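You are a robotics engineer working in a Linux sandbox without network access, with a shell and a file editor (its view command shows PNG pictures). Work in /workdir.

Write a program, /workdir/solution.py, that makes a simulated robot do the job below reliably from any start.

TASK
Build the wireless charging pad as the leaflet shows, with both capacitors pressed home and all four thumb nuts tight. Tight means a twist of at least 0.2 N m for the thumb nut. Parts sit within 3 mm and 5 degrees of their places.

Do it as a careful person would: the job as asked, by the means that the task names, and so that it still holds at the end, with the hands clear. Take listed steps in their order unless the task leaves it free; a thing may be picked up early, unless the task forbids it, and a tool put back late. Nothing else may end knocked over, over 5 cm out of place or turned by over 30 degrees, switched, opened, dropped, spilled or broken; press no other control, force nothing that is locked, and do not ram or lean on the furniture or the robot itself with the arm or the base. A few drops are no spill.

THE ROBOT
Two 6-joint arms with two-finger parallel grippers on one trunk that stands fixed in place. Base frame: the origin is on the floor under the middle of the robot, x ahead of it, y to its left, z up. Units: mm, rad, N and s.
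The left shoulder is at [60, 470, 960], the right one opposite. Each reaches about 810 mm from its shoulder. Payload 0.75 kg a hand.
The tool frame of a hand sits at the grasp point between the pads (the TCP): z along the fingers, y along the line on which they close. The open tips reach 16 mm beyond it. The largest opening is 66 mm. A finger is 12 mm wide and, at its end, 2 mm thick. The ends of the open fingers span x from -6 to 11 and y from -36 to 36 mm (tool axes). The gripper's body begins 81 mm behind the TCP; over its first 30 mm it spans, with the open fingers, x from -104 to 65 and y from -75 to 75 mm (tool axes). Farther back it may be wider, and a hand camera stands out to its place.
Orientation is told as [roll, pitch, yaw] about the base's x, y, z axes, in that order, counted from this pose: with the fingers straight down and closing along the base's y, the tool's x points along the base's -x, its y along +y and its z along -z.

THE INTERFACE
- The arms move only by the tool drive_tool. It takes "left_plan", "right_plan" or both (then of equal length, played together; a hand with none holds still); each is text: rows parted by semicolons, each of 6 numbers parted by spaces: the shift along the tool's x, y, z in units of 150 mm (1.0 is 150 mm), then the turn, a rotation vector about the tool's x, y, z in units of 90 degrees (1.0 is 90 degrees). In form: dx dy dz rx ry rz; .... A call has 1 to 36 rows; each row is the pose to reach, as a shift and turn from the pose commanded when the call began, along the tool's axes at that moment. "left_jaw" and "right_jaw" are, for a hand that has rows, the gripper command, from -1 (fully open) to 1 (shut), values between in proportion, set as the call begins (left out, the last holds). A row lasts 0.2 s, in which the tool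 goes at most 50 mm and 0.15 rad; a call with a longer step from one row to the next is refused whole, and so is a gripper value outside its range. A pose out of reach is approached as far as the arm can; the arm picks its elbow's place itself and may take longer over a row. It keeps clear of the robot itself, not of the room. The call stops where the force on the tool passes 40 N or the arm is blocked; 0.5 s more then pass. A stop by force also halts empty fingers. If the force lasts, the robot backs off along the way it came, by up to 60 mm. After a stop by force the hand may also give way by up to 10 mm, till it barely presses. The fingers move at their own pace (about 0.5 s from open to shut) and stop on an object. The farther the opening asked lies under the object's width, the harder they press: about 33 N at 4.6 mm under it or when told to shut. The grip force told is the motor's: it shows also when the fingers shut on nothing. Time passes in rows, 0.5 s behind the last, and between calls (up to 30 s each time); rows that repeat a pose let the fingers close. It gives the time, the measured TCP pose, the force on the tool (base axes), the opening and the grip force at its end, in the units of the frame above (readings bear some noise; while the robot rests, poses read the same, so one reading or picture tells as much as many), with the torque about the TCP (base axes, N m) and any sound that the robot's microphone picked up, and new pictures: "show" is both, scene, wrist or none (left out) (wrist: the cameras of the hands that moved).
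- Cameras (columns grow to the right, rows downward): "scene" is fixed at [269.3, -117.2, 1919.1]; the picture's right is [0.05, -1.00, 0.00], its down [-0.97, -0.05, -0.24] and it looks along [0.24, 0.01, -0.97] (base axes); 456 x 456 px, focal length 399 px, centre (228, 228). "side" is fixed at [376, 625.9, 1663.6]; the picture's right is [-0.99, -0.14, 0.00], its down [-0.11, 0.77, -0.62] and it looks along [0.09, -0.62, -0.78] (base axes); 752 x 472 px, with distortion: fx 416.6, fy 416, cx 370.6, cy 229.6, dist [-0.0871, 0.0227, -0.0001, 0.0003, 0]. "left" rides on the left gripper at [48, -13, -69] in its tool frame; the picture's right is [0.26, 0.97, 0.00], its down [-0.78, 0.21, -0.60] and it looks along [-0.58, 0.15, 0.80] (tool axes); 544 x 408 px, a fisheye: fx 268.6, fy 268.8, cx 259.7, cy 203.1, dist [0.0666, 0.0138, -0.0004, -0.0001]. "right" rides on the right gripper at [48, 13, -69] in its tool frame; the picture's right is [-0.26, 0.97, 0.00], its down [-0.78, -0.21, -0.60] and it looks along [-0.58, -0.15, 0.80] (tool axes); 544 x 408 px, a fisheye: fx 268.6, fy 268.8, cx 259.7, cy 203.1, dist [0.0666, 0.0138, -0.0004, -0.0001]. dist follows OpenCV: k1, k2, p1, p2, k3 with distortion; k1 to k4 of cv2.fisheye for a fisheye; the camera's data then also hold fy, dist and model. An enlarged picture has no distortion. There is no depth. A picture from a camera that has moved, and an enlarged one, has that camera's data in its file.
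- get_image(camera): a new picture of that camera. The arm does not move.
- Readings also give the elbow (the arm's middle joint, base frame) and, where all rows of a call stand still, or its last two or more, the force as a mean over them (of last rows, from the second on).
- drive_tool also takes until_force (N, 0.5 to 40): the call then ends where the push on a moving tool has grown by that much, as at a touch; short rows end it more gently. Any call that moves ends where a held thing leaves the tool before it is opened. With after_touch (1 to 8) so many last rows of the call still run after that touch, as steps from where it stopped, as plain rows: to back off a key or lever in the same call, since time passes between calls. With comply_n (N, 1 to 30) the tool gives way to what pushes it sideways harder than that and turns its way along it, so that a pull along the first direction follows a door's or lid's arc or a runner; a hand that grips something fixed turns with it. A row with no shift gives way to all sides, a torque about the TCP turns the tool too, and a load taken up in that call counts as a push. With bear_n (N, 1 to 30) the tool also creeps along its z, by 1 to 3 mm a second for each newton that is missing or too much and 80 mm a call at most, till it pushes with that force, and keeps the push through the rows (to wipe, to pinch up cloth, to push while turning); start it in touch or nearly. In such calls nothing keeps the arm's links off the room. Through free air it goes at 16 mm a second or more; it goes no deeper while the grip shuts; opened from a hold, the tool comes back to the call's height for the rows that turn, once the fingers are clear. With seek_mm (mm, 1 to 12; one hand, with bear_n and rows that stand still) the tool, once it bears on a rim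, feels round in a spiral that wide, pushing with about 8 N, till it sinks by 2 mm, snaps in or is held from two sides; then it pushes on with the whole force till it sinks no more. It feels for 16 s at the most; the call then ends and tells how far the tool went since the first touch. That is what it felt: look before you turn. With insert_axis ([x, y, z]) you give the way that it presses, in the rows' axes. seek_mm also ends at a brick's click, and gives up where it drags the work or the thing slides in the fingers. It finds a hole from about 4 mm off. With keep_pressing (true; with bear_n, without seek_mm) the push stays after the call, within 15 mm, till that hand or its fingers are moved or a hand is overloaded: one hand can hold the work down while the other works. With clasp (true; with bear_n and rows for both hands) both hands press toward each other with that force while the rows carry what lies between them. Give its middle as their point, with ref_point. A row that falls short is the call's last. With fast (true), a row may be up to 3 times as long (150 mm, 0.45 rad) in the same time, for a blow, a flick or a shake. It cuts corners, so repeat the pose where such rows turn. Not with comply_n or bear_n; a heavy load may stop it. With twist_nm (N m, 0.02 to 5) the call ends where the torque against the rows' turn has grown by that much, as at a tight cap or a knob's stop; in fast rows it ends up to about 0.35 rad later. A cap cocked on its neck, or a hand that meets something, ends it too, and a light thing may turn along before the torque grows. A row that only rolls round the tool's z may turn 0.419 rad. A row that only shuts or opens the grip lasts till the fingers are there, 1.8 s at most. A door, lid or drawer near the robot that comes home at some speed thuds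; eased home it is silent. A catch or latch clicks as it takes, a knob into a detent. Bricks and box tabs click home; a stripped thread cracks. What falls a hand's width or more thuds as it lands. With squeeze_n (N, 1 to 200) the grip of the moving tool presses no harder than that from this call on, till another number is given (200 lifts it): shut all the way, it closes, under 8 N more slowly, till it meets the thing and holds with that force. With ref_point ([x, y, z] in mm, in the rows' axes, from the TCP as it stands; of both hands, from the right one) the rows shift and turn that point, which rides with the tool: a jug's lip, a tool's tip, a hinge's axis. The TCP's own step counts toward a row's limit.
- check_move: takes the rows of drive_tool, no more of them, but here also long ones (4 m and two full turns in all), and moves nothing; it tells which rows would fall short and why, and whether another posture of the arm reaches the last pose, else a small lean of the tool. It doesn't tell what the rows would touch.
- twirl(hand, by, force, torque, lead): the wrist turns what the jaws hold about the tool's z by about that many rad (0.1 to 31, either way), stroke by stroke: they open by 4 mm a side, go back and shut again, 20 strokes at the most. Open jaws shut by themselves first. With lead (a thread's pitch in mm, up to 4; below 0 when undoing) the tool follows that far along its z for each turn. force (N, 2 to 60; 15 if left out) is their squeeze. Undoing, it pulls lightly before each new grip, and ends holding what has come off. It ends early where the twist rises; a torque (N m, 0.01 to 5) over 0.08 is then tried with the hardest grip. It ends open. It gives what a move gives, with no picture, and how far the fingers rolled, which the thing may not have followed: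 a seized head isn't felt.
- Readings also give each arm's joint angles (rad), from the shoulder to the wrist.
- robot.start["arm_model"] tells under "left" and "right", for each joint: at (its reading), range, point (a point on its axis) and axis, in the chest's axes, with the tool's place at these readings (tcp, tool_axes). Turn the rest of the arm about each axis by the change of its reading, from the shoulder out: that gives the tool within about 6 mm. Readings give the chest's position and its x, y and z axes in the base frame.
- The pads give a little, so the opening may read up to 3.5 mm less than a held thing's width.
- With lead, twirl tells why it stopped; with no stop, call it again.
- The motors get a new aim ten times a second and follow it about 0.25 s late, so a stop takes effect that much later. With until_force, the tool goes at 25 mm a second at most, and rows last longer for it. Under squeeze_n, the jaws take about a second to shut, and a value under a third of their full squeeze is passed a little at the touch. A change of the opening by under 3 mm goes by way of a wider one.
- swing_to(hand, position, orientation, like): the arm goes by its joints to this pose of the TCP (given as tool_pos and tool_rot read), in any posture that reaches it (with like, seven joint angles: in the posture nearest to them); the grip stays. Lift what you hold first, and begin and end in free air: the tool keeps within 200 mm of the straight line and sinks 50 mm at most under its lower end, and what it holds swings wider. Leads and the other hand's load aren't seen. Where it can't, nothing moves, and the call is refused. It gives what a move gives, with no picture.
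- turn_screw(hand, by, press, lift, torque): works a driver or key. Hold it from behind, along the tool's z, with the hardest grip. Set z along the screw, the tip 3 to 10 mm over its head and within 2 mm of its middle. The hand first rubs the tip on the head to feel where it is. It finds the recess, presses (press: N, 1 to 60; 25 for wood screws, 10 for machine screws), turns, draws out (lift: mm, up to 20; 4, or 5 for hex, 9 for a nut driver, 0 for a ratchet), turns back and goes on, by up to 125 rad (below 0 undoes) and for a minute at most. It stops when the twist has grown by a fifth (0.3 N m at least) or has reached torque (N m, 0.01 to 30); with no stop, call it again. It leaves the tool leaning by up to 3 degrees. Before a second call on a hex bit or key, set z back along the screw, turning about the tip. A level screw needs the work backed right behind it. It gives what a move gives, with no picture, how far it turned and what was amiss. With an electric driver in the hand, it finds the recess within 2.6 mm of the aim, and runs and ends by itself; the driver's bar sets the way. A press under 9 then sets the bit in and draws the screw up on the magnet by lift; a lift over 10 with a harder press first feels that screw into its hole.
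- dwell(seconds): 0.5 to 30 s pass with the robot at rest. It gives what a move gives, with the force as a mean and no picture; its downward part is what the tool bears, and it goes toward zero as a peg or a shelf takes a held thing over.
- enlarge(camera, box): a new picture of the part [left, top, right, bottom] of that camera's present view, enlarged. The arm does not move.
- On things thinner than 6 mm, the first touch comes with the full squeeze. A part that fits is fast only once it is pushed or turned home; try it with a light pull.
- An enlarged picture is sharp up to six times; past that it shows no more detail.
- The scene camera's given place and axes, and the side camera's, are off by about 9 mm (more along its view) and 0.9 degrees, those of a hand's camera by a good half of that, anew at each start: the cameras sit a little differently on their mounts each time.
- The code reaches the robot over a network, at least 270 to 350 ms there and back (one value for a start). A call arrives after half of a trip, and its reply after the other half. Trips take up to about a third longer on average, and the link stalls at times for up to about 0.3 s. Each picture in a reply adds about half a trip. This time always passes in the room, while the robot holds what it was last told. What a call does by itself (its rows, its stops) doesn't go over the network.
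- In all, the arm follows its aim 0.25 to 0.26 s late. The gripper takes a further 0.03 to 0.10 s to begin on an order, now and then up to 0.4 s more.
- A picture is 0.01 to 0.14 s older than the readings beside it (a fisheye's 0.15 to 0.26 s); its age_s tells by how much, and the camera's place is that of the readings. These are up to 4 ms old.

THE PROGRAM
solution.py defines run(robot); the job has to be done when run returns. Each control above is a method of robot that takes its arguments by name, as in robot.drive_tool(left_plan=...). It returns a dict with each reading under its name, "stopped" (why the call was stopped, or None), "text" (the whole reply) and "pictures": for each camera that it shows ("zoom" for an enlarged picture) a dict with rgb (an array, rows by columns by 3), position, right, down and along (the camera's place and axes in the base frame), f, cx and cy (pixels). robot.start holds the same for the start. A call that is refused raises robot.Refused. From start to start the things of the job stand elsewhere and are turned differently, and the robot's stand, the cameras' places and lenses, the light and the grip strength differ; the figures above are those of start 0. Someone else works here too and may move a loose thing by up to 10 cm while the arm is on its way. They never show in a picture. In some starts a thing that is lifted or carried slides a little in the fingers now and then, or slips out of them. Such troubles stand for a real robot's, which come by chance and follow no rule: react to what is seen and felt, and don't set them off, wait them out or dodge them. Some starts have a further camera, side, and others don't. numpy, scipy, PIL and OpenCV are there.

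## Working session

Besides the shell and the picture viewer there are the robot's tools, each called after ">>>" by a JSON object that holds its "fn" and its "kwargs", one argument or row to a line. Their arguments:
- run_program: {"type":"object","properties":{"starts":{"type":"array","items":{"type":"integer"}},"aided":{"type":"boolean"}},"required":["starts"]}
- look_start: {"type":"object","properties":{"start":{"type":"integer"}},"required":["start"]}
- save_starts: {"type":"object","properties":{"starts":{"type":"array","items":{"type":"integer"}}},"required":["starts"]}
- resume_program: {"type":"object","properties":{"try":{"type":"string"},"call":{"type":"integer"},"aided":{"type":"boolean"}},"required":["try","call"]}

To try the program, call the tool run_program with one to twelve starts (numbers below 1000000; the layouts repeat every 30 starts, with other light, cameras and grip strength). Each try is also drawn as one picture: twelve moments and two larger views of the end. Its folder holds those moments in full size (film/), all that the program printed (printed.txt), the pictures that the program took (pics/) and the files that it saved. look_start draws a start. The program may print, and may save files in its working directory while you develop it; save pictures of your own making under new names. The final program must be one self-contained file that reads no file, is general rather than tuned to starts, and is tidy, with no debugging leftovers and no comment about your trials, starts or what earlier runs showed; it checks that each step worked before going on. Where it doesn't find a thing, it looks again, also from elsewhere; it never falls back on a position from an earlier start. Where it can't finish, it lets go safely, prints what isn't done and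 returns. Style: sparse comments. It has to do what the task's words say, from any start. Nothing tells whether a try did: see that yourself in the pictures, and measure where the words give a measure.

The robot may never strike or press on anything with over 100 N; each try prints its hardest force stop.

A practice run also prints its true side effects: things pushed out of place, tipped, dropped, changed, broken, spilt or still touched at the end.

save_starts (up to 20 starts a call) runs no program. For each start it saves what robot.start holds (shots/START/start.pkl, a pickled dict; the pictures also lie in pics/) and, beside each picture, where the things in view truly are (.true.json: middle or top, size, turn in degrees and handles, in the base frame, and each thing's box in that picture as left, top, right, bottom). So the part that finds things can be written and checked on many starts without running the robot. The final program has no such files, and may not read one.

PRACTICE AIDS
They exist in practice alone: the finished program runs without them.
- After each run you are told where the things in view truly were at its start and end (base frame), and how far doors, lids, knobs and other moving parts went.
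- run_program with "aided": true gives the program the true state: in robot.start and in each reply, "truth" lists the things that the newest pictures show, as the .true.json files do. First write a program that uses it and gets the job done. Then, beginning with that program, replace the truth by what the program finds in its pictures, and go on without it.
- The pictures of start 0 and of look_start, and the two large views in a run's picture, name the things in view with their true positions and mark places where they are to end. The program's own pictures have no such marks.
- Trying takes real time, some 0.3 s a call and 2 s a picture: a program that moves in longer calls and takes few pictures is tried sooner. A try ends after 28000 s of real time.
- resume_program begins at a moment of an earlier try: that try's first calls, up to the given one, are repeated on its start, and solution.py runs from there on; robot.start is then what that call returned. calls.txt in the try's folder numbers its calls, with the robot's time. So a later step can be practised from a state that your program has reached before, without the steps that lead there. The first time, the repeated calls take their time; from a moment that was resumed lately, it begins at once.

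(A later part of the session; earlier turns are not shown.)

>>> {"fn": "run_program", "kwargs": {
  "starts": [56,43,58,41,54,55,31,42,44,47,48,50],
  "aided": true
}}

```text
start 56: the program ran to its end; ended at 2527 s after 895 calls; force stops 0; side effects: none; picture: runs/024_start56/film.png
truly, at the start (base frame, mm): pad base middle [599.0, 79.0, 774.0], turned -86.0 degrees; ferrite bar middle [462.0, 419.0, 751.0], turned -169.0 degrees; ferrite bar middle [764.0, 531.0, 746.0], turned 70.0 degrees; ferrite bar middle [526.0, 599.0, 746.0], turned -20.0 degrees; ferrite bar middle [545.0, 425.0, 751.0], turned 162.0 degrees; ferrite bar middle [597.0, 555.0, 746.0], turned -154.0 degrees; ferrite bar middle [497.0, 310.0, 751.0], turned -157.0 degrees; copper coil middle [631.0, 310.0, 757.0], turned -90.0 degrees; clear cover middle [641.0, -175.0, 770.0], turned -90.0 degrees; spacer middle [570.0, -350.0, 760.0], turned -78.0 degrees; spacer middle [458.0, -187.0, 765.0], turned -49.0 degrees; spacer middle [530.0, -102.0, 765.0], turned -123.0 degrees; spacer middle [455.0, -297.0, 765.0], turned 138.0 degrees; film capacitor middle [687.0, 532.0, 758.0], turned -137.0 degrees; film capacitor middle [660.0, 442.0, 759.0], turned 55.0 degrees; thumb nut middle [415.0, 98.0, 747.0], turned 167.0 degrees
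truly, at the end (base frame, mm): pad base middle [462.0, 76.0, 772.0], turned -88.0 degrees; ferrite bar middle [436.0, 123.0, 755.0], turned 91.0 degrees; ferrite bar middle [439.0, 29.0, 755.0], turned 92.0 degrees; ferrite bar middle [396.0, 99.0, 754.0], turned -28.0 degrees; ferrite bar middle [478.0, 101.0, 756.0], turned -148.0 degrees; ferrite bar middle [479.0, 54.0, 756.0], turned 152.0 degrees; ferrite bar middle [398.0, 51.0, 754.0], turned -148.0 degrees; copper coil middle [454.0, 77.0, 773.0], turned -88.0 degrees; clear cover middle [437.0, 76.0, 800.0], turned -89.0 degrees; spacer middle [366.0, 148.0, 768.0], turned 58.0 degrees; spacer middle [509.0, 4.0, 770.0], turned 57.0 degrees; spacer middle [505.0, 152.0, 770.0], turned -34.0 degrees; spacer middle [369.0, 0.0, 768.0], turned 169.0 degrees; film capacitor middle [559.0, 19.0, 771.0], turned 91.0 degrees; film capacitor middle [556.0, 139.0, 771.0], turned 91.0 degrees; thumb nut middle [505.0, 152.0, 801.0], turned 47.0 degrees

start 43: the program ran to its end; ended at 2861 s after 976 calls; force stops 0; side effects: rig right was pushed out of place; picture: runs/024_start43/film.png
truly, at the start (base frame, mm): pad base middle [587.0, 30.0, 774.0], turned -88.0 degrees; ferrite bar middle [474.0, 485.0, 746.0], turned -59.0 degrees; ferrite bar middle [638.0, 511.0, 746.0], turned 74.0 degrees; ferrite bar middle [500.0, 229.0, 751.0], turned -167.0 degrees; ferrite bar middle [417.0, 94.0, 746.0], turned -20.0 degrees; ferrite bar middle [413.0, 37.0, 746.0], turned 41.0 degrees; ferrite bar middle [417.0, 376.0, 746.0], turned -86.0 degrees; copper coil middle [631.0, 260.0, 757.0], turned -90.0 degrees; clear cover middle [641.0, -225.0, 770.0], turned -90.0 degrees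; spacer middle [400.0, -148.0, 760.0], turned 157.0 degrees; spacer middle [660.0, -431.0, 760.0], turned -6.0 degrees; spacer middle [444.0, -43.0, 760.0], turned -51.0 degrees; spacer middle [572.0, -103.0, 765.0], turned 26.0 degrees; film capacitor middle [569.0, 431.0, 764.0], turned 115.0 degrees; film capacitor middle [723.0, 384.0, 758.0], turned -95.0 degrees; thumb nut middle [458.0, -215.0, 752.0], turned 128.0 degrees
truly, at the end (base frame, mm): pad base middle [455.0, 312.0, 772.0], turned -101.0 degrees; ferrite bar middle [476.0, 332.0, 756.0], turned -161.0 degrees; ferrite bar middle [467.0, 285.0, 756.0], turned -41.0 degrees; ferrite bar middle [396.0, 347.0, 754.0], turned 139.0 degrees; ferrite bar middle [441.0, 363.0, 755.0], turned -101.0 degrees; ferrite bar middle [387.0, 301.0, 754.0], turned -161.0 degrees; ferrite bar middle [423.0, 270.0, 755.0], turned 79.0 degrees; copper coil middle [447.0, 313.0, 773.0], turned -101.0 degrees; clear cover middle [430.0, 316.0, 800.0], turned -102.0 degrees; spacer middle [348.0, 257.0, 767.0], turned 160.0 degrees; spacer middle [376.0, 402.0, 768.0], turned 41.0 degrees; spacer middle [485.0, 230.0, 770.0], turned -90.0 degrees; spacer middle [514.0, 376.0, 771.0], turned -1.0 degrees; film capacitor middle [537.0, 235.0, 771.0], turned 79.0 degrees; film capacitor middle [560.0, 352.0, 771.0], turned 79.0 degrees; thumb nut middle [485.0, 230.0, 801.0], turned 105.0 degrees
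Not done: not every thumb nut is fitted.

start 58: the program ran to its end; ended at 3036 s after 1057 calls; force stops 0; side effects: none; picture: runs/024_start58/film.png
truly, at the start (base frame, mm): pad base middle [600.0, 90.0, 774.0], turned -90.0 degrees; ferrite bar middle [624.0, 541.0, 746.0], turned 36.0 degrees; ferrite bar middle [744.0, 529.0, 746.0], turned 81.0 degrees; ferrite bar middle [528.0, 542.0, 746.0], turned -43.0 degrees; ferrite bar middle [428.0, 498.0, 746.0], turned 30.0 degrees; ferrite bar middle [553.0, 428.0, 751.0], turned 39.0 degrees; ferrite bar middle [457.0, 277.0, 751.0], turned 122.0 degrees; copper coil middle [631.0, 310.0, 757.0], turned -90.0 degrees; clear cover middle [641.0, -175.0, 770.0], turned -90.0 degrees; spacer middle [422.0, -305.0, 760.0], turned -150.0 degrees; spacer middle [398.0, -178.0, 760.0], turned -71.0 degrees; spacer middle [455.0, 10.0, 760.0], turned 179.0 degrees; spacer middle [392.0, -125.0, 760.0], turned 61.0 degrees; film capacitor middle [758.0, 299.0, 754.0], turned -91.0 degrees; film capacitor middle [672.0, 207.0, 758.0], turned -174.0 degrees; thumb nut middle [422.0, 162.0, 747.0], turned 63.0 degrees
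truly, at the end (base frame, mm): pad base middle [443.0, 59.0, 772.0], turned -83.0 degrees; ferrite bar middle [425.0, 10.0, 755.0], turned -83.0 degrees; ferrite bar middle [382.0, 28.0, 754.0], turned -143.0 degrees; ferrite bar middle [414.0, 103.0, 755.0], turned -83.0 degrees; ferrite bar middle [457.0, 85.0, 756.0], turned -143.0 degrees; ferrite bar middle [376.0, 75.0, 754.0], turned -23.0 degrees; ferrite bar middle [463.0, 38.0, 756.0], turned 157.0 degrees; copper coil middle [435.0, 58.0, 773.0], turned -84.0 degrees; clear cover middle [418.0, 56.0, 800.0], turned -84.0 degrees; spacer middle [359.0, -26.0, 767.0], turned -113.0 degrees; spacer middle [341.0, 122.0, 767.0], turned 55.0 degrees; spacer middle [481.0, 138.0, 770.0], turned 81.0 degrees; spacer middle [498.0, -9.0, 770.0], turned 100.0 degrees; film capacitor middle [532.0, 130.0, 770.0], turned 96.0 degrees; film capacitor middle [546.0, 10.0, 771.0], turned 96.0 degrees; thumb nut middle [480.0, 138.0, 801.0], turned 42.0 degrees

start 41: the program ran to its end; ended at 2113 s after 669 calls; force stops 0; side effects: none; picture: runs/024_start41/film.png
truly, at the start (base frame, mm): pad base middle [496.0, -39.0, 774.0], turned -89.0 degrees; ferrite bar middle [418.0, 159.0, 751.0], turned -92.0 degrees; ferrite bar middle [380.0, 268.0, 751.0], turned 0.0 degrees; ferrite bar middle [380.0, 226.0, 751.0], turned 0.0 degrees; ferrite bar middle [462.0, 390.0, 746.0], turned -130.0 degrees; ferrite bar middle [538.0, 405.0, 746.0], turned 123.0 degrees; ferrite bar middle [326.0, 1.0, 746.0], turned 111.0 degrees; copper coil middle [531.0, 160.0, 757.0], turned -90.0 degrees; clear cover middle [541.0, -325.0, 770.0], turned -90.0 degrees; spacer middle [311.0, -254.0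, 760.0], turned -42.0 degrees; spacer middle [382.0, -530.0, 760.0], turned 57.0 degrees; spacer middle [398.0, -302.0, 765.0], turned -98.0 degrees; spacer middle [365.0, -489.0, 760.0], turned 41.0 degrees; film capacitor middle [560.0, 257.0, 755.0], turned 40.0 degrees; film capacitor middle [320.0, 191.0, 762.0], turned 167.0 degrees; thumb nut middle [378.0, -366.0, 752.0], turned 173.0 degrees
truly, at the end (base frame, mm): pad base middle [416.0, -33.0, 774.0], turned -88.0 degrees; ferrite bar middle [434.0, -56.0, 757.0], turned -28.0 degrees; ferrite bar middle [432.0, -8.0, 757.0], turned -148.0 degrees; ferrite bar middle [351.0, -11.0, 757.0], turned -28.0 degrees; ferrite bar middle [352.0, -58.0, 757.0], turned -148.0 degrees; ferrite bar middle [394.0, -81.0, 757.0], turned -88.0 degrees; ferrite bar middle [391.0, 13.0, 757.0], turned 92.0 degrees; copper coil middle [409.0, -33.0, 775.0], turned -88.0 degrees; clear cover middle [392.0, -33.0, 802.0], turned -88.0 degrees; spacer middle [464.0, -105.0, 771.0], turned -40.0 degrees; spacer middle [459.0, 43.0, 771.0], turned -76.0 degrees; spacer middle [320.0, 39.0, 771.0], turned -100.0 degrees; spacer middle [324.0, -109.0, 771.0], turned 110.0 degrees; film capacitor middle [513.0, -90.0, 770.0], turned -88.0 degrees; film capacitor middle [510.0, 30.0, 770.0], turned -89.0 degrees; thumb nut middle [460.0, 43.0, 802.0], turned 3.0 degrees

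start 54: the program ran to its end; ended at 4410 s after 2104 calls; force stops 0; side effects: none; picture: runs/024_start54/film.png
truly, at the start (base frame, mm): pad base middle [505.0, -13.0, 774.0], turned -92.0 degrees; ferrite bar middle [379.0, 159.0, 751.0], turned -169.0 degrees; ferrite bar middle [499.0, 418.0, 746.0], turned 16.0 degrees; ferrite bar middle [579.0, 428.0, 746.0], turned -22.0 degrees; ferrite bar middle [693.0, 275.0, 746.0], turned 34.0 degrees; ferrite bar middle [402.0, 212.0, 751.0], turned 128.0 degrees; ferrite bar middle [320.0, -38.0, 746.0], turned -58.0 degrees; copper coil middle [531.0, 210.0, 757.0], turned -90.0 degrees; clear cover middle [541.0, -275.0, 770.0], turned -90.0 degrees; spacer middle [380.0, -153.0, 765.0], turned -51.0 degrees; spacer middle [325.0, 61.0, 760.0], turned 59.0 degrees; spacer middle [318.0, -337.0, 760.0], turned 114.0 degrees; spacer middle [295.0, -397.0, 760.0], turned 26.0 degrees; film capacitor middle [311.0, 300.0, 761.0], turned 178.0 degrees; film capacitor middle [358.0, 453.0, 758.0], turned 18.0 degrees; thumb nut middle [585.0, -449.0, 747.0], turned 126.0 degrees
truly, at the end (base frame, mm): pad base middle [394.0, 1.0, 774.0], turned -83.0 degrees; ferrite bar middle [365.0, 45.0, 757.0], turned 97.0 degrees; ferrite bar middle [328.0, 17.0, 757.0], turned -23.0 degrees; ferrite bar middle [414.0, -21.0, 757.0], turned -23.0 degrees; ferrite bar middle [376.0, -49.0, 757.0], turned -83.0 degrees; ferrite bar middle [409.0, 26.0, 757.0], turned 37.0 degrees; ferrite bar middle [333.0, -30.0, 757.0], turned -143.0 degrees; copper coil middle [387.0, 0.0, 775.0], turned -84.0 degrees; clear cover middle [370.0, -2.0, 802.0], turned -83.0 degrees; spacer middle [292.0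, 63.0, 771.0], turned -4.0 degrees; spacer middle [431.0, 80.0, 771.0], turned 63.0 degrees; spacer middle [449.0, -67.0, 771.0], turned -165.0 degrees; spacer middle [310.0, -84.0, 771.0], turned 80.0 degrees; film capacitor middle [496.0, -48.0, 770.0], turned 97.0 degrees; film capacitor middle [482.0, 71.0, 770.0], turned 96.0 degrees; thumb nut middle [431.0, 79.0, 802.0], turned 7.0 degrees
Not done: not every thumb nut is fitted.

start 55: the program ran to its end; ended at 1461 s after 412 calls; force stops 1, the hardest at 41 N; side effects: none; picture: runs/024_start55/film.png
truly, at the start (base frame, mm): pad base middle [550.0, 90.0, 774.0], turned -90.0 degrees; ferrite bar middle [738.0, 427.0, 746.0], turned 112.0 degrees; ferrite bar middle [506.0, 535.0, 746.0], turned 24.0 degrees; ferrite bar middle [452.0, 357.0, 751.0], turned -119.0 degrees; ferrite bar middle [634.0, 520.0, 746.0], turned -151.0 degrees; ferrite bar middle [402.0, 354.0, 751.0], turned -76.0 degrees; ferrite bar middle [393.0, 118.0, 746.0], turned -141.0 degrees; copper coil middle [581.0, 310.0, 757.0], turned -90.0 degrees; clear cover middle [591.0, -175.0, 770.0], turned -90.0 degrees; spacer middle [360.0, 170.0, 760.0], turned 62.0 degrees; spacer middle [416.0, -121.0, 765.0], turned -132.0 degrees; spacer middle [407.0, -224.0, 765.0], turned -142.0 degrees; spacer middle [500.0, -52.0, 765.0], turned 126.0 degrees; film capacitor middle [369.0, 449.0, 762.0], turned -145.0 degrees; film capacitor middle [573.0, 533.0, 758.0], turned 101.0 degrees; thumb nut middle [549.0, -366.0, 747.0], turned 99.0 degrees
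truly, at the end (base frame, mm): pad base middle [432.0, 61.0, 774.0], turned -89.0 degrees; ferrite bar middle [408.0, 107.0, 757.0], turned -89.0 degrees; ferrite bar middle [450.0, 38.0, 757.0], turned -29.0 degrees; ferrite bar middle [367.0, 84.0, 757.0], turned 151.0 degrees; ferrite bar middle [409.0, 14.0, 757.0], turned 91.0 degrees; ferrite bar middle [368.0, 36.0, 757.0], turned 31.0 degrees; ferrite bar middle [449.0, 85.0, 757.0], turned -149.0 degrees; copper coil middle [425.0, 61.0, 775.0], turned -89.0 degrees; clear cover middle [591.0, -175.0, 770.0], turned -90.0 degrees; spacer middle [413.0, 253.0, 765.0], turned 78.0 degrees; spacer middle [416.0, -121.0, 765.0], turned -132.0 degrees; spacer middle [407.0, -224.0, 765.0], turned -142.0 degrees; spacer middle [500.0, -52.0, 765.0], turned 126.0 degrees; film capacitor middle [426.0, -409.0, 761.0], turned 0.0 degrees; film capacitor middle [527.0, 123.0, 771.0], turned 91.0 degrees; thumb nut middle [549.0, -366.0, 747.0], turned 99.0 degrees
Not done: not every capacitor is fitted.

start 31: the program ran to its end; ended at 1885 s after 609 calls; force stops 0; side effects: none; picture: runs/024_start31/film.png
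truly, at the start (base frame, mm): pad base middle [497.0, 76.0, 774.0], turned -86.0 degrees; ferrite bar middle [421.0, 428.0, 751.0], turned -140.0 degrees; ferrite bar middle [617.0, 520.0, 746.0], turned -129.0 degrees; ferrite bar middle [326.0, 93.0, 746.0], turned 41.0 degrees; ferrite bar middle [324.0, 157.0, 746.0], turned 165.0 degrees; ferrite bar middle [377.0, 347.0, 751.0], turned -162.0 degrees; ferrite bar middle [357.0, 293.0, 751.0], turned -43.0 degrees; copper coil middle [531.0, 310.0, 757.0], turned -90.0 degrees; clear cover middle [541.0, -175.0, 770.0], turned -90.0 degrees; spacer middle [307.0, -187.0, 760.0], turned -64.0 degrees; spacer middle [439.0, -52.0, 765.0], turned -141.0 degrees; spacer middle [525.0, -53.0, 765.0], turned 95.0 degrees; spacer middle [323.0, -14.0, 760.0], turned -91.0 degrees; film capacitor middle [301.0, 432.0, 758.0], turned -66.0 degrees; film capacitor middle [695.0, 468.0, 758.0], turned 39.0 degrees; thumb nut middle [352.0, -57.0, 752.0], turned -78.0 degrees
truly, at the end (base frame, mm): pad base middle [413.0, 69.0, 774.0], turned -86.0 degrees; ferrite bar middle [393.0, 21.0, 757.0], turned 94.0 degrees; ferrite bar middle [431.0, 47.0, 757.0], turned 154.0 degrees; ferrite bar middle [351.0, 41.0, 757.0], turned 34.0 degrees; ferrite bar middle [386.0, 114.0, 757.0], turned 94.0 degrees; ferrite bar middle [347.0, 88.0, 757.0], turned 154.0 degrees; ferrite bar middle [428.0, 94.0, 757.0], turned 34.0 degrees; copper coil middle [406.0, 68.0, 775.0], turned -86.0 degrees; clear cover middle [390.0, 68.0, 802.0], turned -86.0 degrees; spacer middle [325.0, -12.0, 771.0], turned -43.0 degrees; spacer middle [454.0, 146.0, 771.0], turned -107.0 degrees; spacer middle [464.0, -1.0, 771.0], turned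 98.0 degrees; spacer middle [314.0, 135.0, 771.0], turned -84.0 degrees; film capacitor middle [504.0, 136.0, 770.0], turned 94.0 degrees; film capacitor middle [513.0, 17.0, 770.0], turned -86.0 degrees; thumb nut middle [453.0, 146.0, 802.0], turned 118.0 degrees

start 42: the program ran to its end; ended at 1916 s after 642 calls; force stops 0; side effects: none; picture: runs/024_start42/film.png
truly, at the start (base frame, mm): pad base middle [556.0, 105.0, 774.0], turned -89.0 degrees; ferrite bar middle [354.0, 381.0, 746.0], turned -84.0 degrees; ferrite bar middle [410.0, 371.0, 751.0], turned 156.0 degrees; ferrite bar middle [766.0, 414.0, 746.0], turned 8.0 degrees; ferrite bar middle [540.0, 413.0, 751.0], turned -20.0 degrees; ferrite bar middle [386.0, 8.0, 746.0], turned 85.0 degrees; ferrite bar middle [364.0, 233.0, 746.0], turned -69.0 degrees; copper coil middle [581.0, 310.0, 757.0], turned -90.0 degrees; clear cover middle [605.0, -180.0, 770.0], turned -90.0 degrees; spacer middle [499.0, -205.0, 765.0], turned -95.0 degrees; spacer middle [609.0, -298.0, 765.0], turned -37.0 degrees; spacer middle [392.0, 160.0, 760.0], turned 54.0 degrees; spacer middle [363.0, -110.0, 760.0], turned 26.0 degrees; film capacitor middle [693.0, 516.0, 758.0], turned -172.0 degrees; film capacitor middle [560.0, 562.0, 758.0], turned -46.0 degrees; thumb nut middle [366.0, -161.0, 747.0], turned -14.0 degrees
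truly, at the end (base frame, mm): pad base middle [438.0, 63.0, 774.0], turned -83.0 degrees; ferrite bar middle [377.0, 32.0, 757.0], turned -143.0 degrees; ferrite bar middle [371.0, 79.0, 757.0], turned 156.0 degrees; ferrite bar middle [420.0, 13.0, 757.0], turned -83.0 degrees; ferrite bar middle [452.0, 88.0, 757.0], turned 36.0 degrees; ferrite bar middle [457.0, 41.0, 757.0], turned 157.0 degrees; ferrite bar middle [409.0, 107.0, 757.0], turned -83.0 degrees; copper coil middle [430.0, 62.0, 775.0], turned -83.0 degrees; clear cover middle [415.0, 61.0, 802.0], turned -83.0 degrees; spacer middle [492.0, -5.0, 771.0], turned -42.0 degrees; spacer middle [336.0, 126.0, 771.0], turned 51.0 degrees; spacer middle [475.0, 142.0, 771.0], turned 60.0 degrees; spacer middle [353.0, -22.0, 771.0], turned 34.0 degrees; film capacitor middle [526.0, 134.0, 770.0], turned 97.0 degrees; film capacitor middle [540.0, 15.0, 771.0], turned -83.0 degrees; thumb nut middle [475.0, 142.0, 802.0], turned -108.0 degrees

start 44: the program ran to its end; ended at 1891 s after 631 calls; force stops 0; side effects: none; picture: runs/024_start44/film.png
truly, at the start (base frame, mm): pad base middle [500.0, 90.0, 774.0], turned -90.0 degrees; ferrite bar middle [336.0, 150.0, 746.0], turned -1.0 degrees; ferrite bar middle [348.0, 330.0, 751.0], turned 74.0 degrees; ferrite bar middle [293.0, 255.0, 746.0], turned -77.0 degrees; ferrite bar middle [432.0, 557.0, 746.0], turned -64.0 degrees; ferrite bar middle [297.0, 490.0, 746.0], turned 68.0 degrees; ferrite bar middle [380.0, 250.0, 751.0], turned 0.0 degrees; copper coil middle [531.0, 310.0, 757.0], turned -90.0 degrees; clear cover middle [541.0, -175.0, 770.0], turned -90.0 degrees; spacer middle [652.0, -108.0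, 760.0], turned -179.0 degrees; spacer middle [295.0, -358.0, 760.0], turned -43.0 degrees; spacer middle [426.0, -255.0, 765.0], turned 5.0 degrees; spacer middle [307.0, -126.0, 760.0], turned -90.0 degrees; film capacitor middle [704.0, 347.0, 758.0], turned -97.0 degrees; film capacitor middle [434.0, 454.0, 763.0], turned -103.0 degrees; thumb nut middle [346.0, 66.0, 747.0], turned 88.0 degrees
truly, at the end (base frame, mm): pad base middle [421.0, 63.0, 774.0], turned -89.0 degrees; ferrite bar middle [396.0, 109.0, 757.0], turned -89.0 degrees; ferrite bar middle [356.0, 85.0, 757.0], turned 150.0 degrees; ferrite bar middle [437.0, 87.0, 757.0], turned 31.0 degrees; ferrite bar middle [438.0, 40.0, 757.0], turned -29.0 degrees; ferrite bar middle [357.0, 38.0, 757.0], turned 31.0 degrees; ferrite bar middle [398.0, 16.0, 757.0], turned -89.0 degrees; copper coil middle [413.0, 63.0, 775.0], turned -89.0 degrees; clear cover middle [397.0, 63.0, 802.0], turned -89.0 degrees; spacer middle [326.0, 135.0, 771.0], turned -163.0 degrees; spacer middle [329.0, -12.0, 771.0], turned 45.0 degrees; spacer middle [468.0, -10.0, 771.0], turned -25.0 degrees; spacer middle [466.0, 137.0, 771.0], turned -90.0 degrees; film capacitor middle [516.0, 124.0, 770.0], turned -89.0 degrees; film capacitor middle [518.0, 4.0, 770.0], turned -89.0 degrees; thumb nut middle [466.0, 138.0, 802.0], turned 15.0 degrees

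start 47: the program ran to its end; ended at 4113 s after 1871 calls; force stops 0; side effects: none; picture: runs/024_start47/film.png
truly, at the start (base frame, mm): pad base middle [535.0, 95.0, 774.0], turned -85.0 degrees; ferrite bar middle [444.0, 557.0, 746.0], turned 111.0 degrees; ferrite bar middle [407.0, 391.0, 751.0], turned -62.0 degrees; ferrite bar middle [386.0, 544.0, 746.0], turned -131.0 degrees; ferrite bar middle [424.0, 263.0, 751.0], turned -103.0 degrees; ferrite bar middle [505.0, 564.0, 746.0], turned -37.0 degrees; ferrite bar middle [354.0, 273.0, 746.0], turned -138.0 degrees; copper coil middle [581.0, 310.0, 757.0], turned -90.0 degrees; clear cover middle [591.0, -175.0, 770.0], turned -90.0 degrees; spacer middle [400.0, -200.0, 765.0], turned 150.0 degrees; spacer middle [370.0, 180.0, 760.0], turned -67.0 degrees; spacer middle [478.0, -109.0, 765.0], turned -101.0 degrees; spacer middle [348.0, -77.0, 760.0], turned -71.0 degrees; film capacitor middle [645.0, 554.0, 758.0], turned -110.0 degrees; film capacitor middle [738.0, 462.0, 758.0], turned 162.0 degrees; thumb nut middle [389.0, -26.0, 747.0], turned -163.0 degrees
truly, at the end (base frame, mm): pad base middle [396.0, 60.0, 772.0], turned -98.0 degrees; ferrite bar middle [379.0, 110.0, 755.0], turned 82.0 degrees; ferrite bar middle [330.0, 45.0, 754.0], turned -158.0 degrees; ferrite bar middle [336.0, 92.0, 754.0], turned 142.0 degrees; ferrite bar middle [367.0, 17.0, 755.0], turned -98.0 degrees; ferrite bar middle [410.0, 35.0, 756.0], turned -38.0 degrees; ferrite bar middle [416.0, 81.0, 756.0], turned -158.0 degrees; copper coil middle [389.0, 61.0, 773.0], turned -97.0 degrees; clear cover middle [373.0, 64.0, 800.0], turned -98.0 degrees; spacer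 middle [294.0, 0.0, 767.0], turned 158.0 degrees; spacer middle [313.0, 146.0, 768.0], turned -88.0 degrees; spacer middle [433.0, -19.0, 770.0], turned -108.0 degrees; spacer middle [452.0, 127.0, 770.0], turned -65.0 degrees; film capacitor middle [499.0, 107.0, 771.0], turned 82.0 degrees; film capacitor middle [483.0, -12.0, 770.0], turned 82.0 degrees; thumb nut middle [431.0, -19.0, 801.0], turned -67.0 degrees
Not done: not every thumb nut is fitted.

start 48: the program ran to its end; ended at 1905 s after 623 calls; force stops 0; side effects: none; picture: runs/024_start48/film.png
truly, at the start (base frame, mm): pad base middle [507.0, 28.0, 774.0], turned -88.0 degrees; ferrite bar middle [349.0, 514.0, 746.0], turned 64.0 degrees; ferrite bar middle [495.0, 498.0, 746.0], turned -63.0 degrees; ferrite bar middle [383.0, 204.0, 751.0], turned -153.0 degrees; ferrite bar middle [466.0, 413.0, 751.0], turned 48.0 degrees; ferrite bar middle [299.0, 422.0, 746.0], turned 113.0 degrees; ferrite bar middle [324.0, 26.0, 746.0], turned 6.0 degrees; copper coil middle [531.0, 260.0, 757.0], turned -90.0 degrees; clear cover middle [541.0, -225.0, 770.0], turned -90.0 degrees; spacer middle [504.0, -339.0, 765.0], turned -169.0 degrees; spacer middle [408.0, -398.0, 760.0], turned 120.0 degrees; spacer middle [577.0, -101.0, 765.0], turned -124.0 degrees; spacer middle [364.0, -56.0, 760.0], turned 62.0 degrees; film capacitor middle [400.0, 292.0, 763.0], turned 167.0 degrees; film capacitor middle [294.0, 336.0, 758.0], turned -84.0 degrees; thumb nut middle [305.0, -27.0, 747.0], turned -133.0 degrees
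truly, at the end (base frame, mm): pad base middle [417.0, 15.0, 774.0], turned -87.0 degrees; ferrite bar middle [391.0, 61.0, 757.0], turned -87.0 degrees; ferrite bar middle [396.0, -33.0, 757.0], turned 93.0 degrees; ferrite bar middle [354.0, -12.0, 757.0], turned 33.0 degrees; ferrite bar middle [352.0, 35.0, 757.0], turned -27.0 degrees; ferrite bar middle [435.0, -8.0, 757.0], turned -27.0 degrees; ferrite bar middle [433.0, 40.0, 757.0], turned -147.0 degrees; copper coil middle [410.0, 15.0, 775.0], turned -87.0 degrees; clear cover middle [393.0, 15.0, 802.0], turned -87.0 degrees; spacer middle [467.0, -56.0, 771.0], turned -136.0 degrees; spacer middle [327.0, -63.0, 771.0], turned 168.0 degrees; spacer middle [460.0, 92.0, 771.0], turned -136.0 degrees; spacer middle [319.0, 84.0, 771.0], turned 98.0 degrees; film capacitor middle [516.0, -39.0, 770.0], turned -87.0 degrees; film capacitor middle [510.0, 80.0, 770.0], turned 92.0 degrees; thumb nut middle [319.0, 84.0, 802.0], turned 170.0 degrees

start 50: the program ran to its end; ended at 1895 s after 611 calls; force stops 0; side effects: none; picture: runs/024_start50/film.png
truly, at the start (base frame, mm): pad base middle [497.0, 83.0, 774.0], turned -93.0 degrees; ferrite bar middle [301.0, 464.0, 746.0], turned 100.0 degrees; ferrite bar middle [310.0, 242.0, 746.0], turned 100.0 degrees; ferrite bar middle [486.0, 432.0, 751.0], turned -93.0 degrees; ferrite bar middle [588.0, 560.0, 746.0], turned 115.0 degrees; ferrite bar middle [439.0, 425.0, 751.0], turned 82.0 degrees; ferrite bar middle [416.0, 533.0, 746.0], turned -25.0 degrees; copper coil middle [531.0, 310.0, 757.0], turned -90.0 degrees; clear cover middle [541.0, -175.0, 770.0], turned -90.0 degrees; spacer middle [335.0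, 114.0, 760.0], turned 68.0 degrees; spacer middle [415.0, -216.0, 765.0], turned -61.0 degrees; spacer middle [420.0, -297.0, 765.0], turned 87.0 degrees; spacer middle [297.0, -230.0, 760.0], turned 59.0 degrees; film capacitor middle [522.0, 524.0, 758.0], turned -139.0 degrees; film capacitor middle [343.0, 528.0, 758.0], turned -157.0 degrees; thumb nut middle [401.0, -56.0, 752.0], turned -52.0 degrees
truly, at the end (base frame, mm): pad base middle [418.0, 70.0, 774.0], turned -91.0 degrees; ferrite bar middle [353.0, 48.0, 757.0], turned -151.0 degrees; ferrite bar middle [395.0, 117.0, 757.0], turned 89.0 degrees; ferrite bar middle [354.0, 95.0, 757.0], turned -31.0 degrees; ferrite bar middle [393.0, 24.0, 757.0], turned 89.0 degrees; ferrite bar middle [435.0, 93.0, 757.0], turned -151.0 degrees; ferrite bar middle [434.0, 46.0, 757.0], turned -31.0 degrees; copper coil middle [410.0, 70.0, 775.0], turned -91.0 degrees; clear cover middle [395.0, 71.0, 802.0], turned -91.0 degrees; spacer middle [466.0, 143.0, 771.0], turned 82.0 degrees; spacer middle [462.0, -5.0, 771.0], turned -77.0 degrees; spacer middle [326.0, 146.0, 771.0], turned -49.0 degrees; spacer middle [323.0, -3.0, 771.0], turned 73.0 degrees; film capacitor middle [515.0, 128.0, 770.0], turned 89.0 degrees; film capacitor middle [512.0, 8.0, 770.0], turned -91.0 degrees; thumb nut middle [462.0, -5.0, 802.0], turned -103.0 degrees
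```

```bash
cd /workdir && ls && wc -l src/*.py && cat build.sh && cat o.sh && ls runs | tail -20
```

```text
__pycache__
build.sh
c1.py
c10.py
c11.py
c12.py
c2.py
c3.py
c4.py
c5.py
c6.py
c7.py
c8.py
c9.py
caps.pkl
cx.py
d1.py
d2.py
d3.py
e1.py
e10.py
e11.py
e2.py
e3.py
e4.py
e5.py
e6.py
e7.py
e8.py
e9.py
ed.py
f1.py
f2.py
f3.py
g1.py
g2.py
g3.py
geo.py
h1.py
j1.py
kin.py
lg.py
lint.py
m1.py
mont.py
o.sh
off.py
old
p0.py
p1.py
p2.py
p3.py
pics
pl.py
q1.py
q2.py
q3.py
q4.py
rp.py
runs
s1.py
s2.py
s3.py
s4.py
shots
sn.py
solution.py
src
st.py
start0
t.py
t1.py
t2.py
t3.py
t4.py
t5.py
t6.py
t7.py
t8.py
t9.py
tw.py
u1.py
u10.py
u11.py
u2.py
u3.py
u4.py
u5.py
u6.py
u7.py
u8.py
u9.py
v
x11.py
x12.py
x13.py
x7.py
xlib.py
   369 src/10_arm.py
   291 src/20_sight.py
   143 src/30_parts.py
    62 src/35_relief.py
    87 src/40_find.py
   253 src/45_detect.py
   155 src/50_plan.py
   133 src/55_bench.py
   245 src/60_job.py
   443 src/70_work.py
    94 src/dev.py
  2275 total
#!/bin/bash
# dev build: build.sh ['extra python line' | file ...]
cd /workdir; cat src/[1-9]*.py src/dev.py > solution.py
for x in "$@"; do if [ -f "$x" ]; then cat "$x"; else echo "$x"; fi >> solution.py; done
python3 -m py_compile solution.py
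#!/bin/bash
# o.sh run start lo hi [grep -v pattern]
awk -v lo=$3 -v hi=$4 '$1>=lo && $1<=hi' runs/$(printf %03d $1)_start$2/out.txt | grep -v "CHECKPOINT" | grep -Ev "${5:-XXXX}" | sed -E 's/ t[0-9]+ / /; s/-0\.0/0/g; s/([ [])0\.0/\10/g; s/([ [-])0\./\1./g' | cut -c1-150
023_start19
023_start2
023_start22
023_start26
023_start5
023_start6
023_start7
023_start9
024_start31
024_start41
024_start42
024_start43
024_start44
024_start47
024_start48
024_start50
024_start54
024_start55
024_start56
024_start58
```

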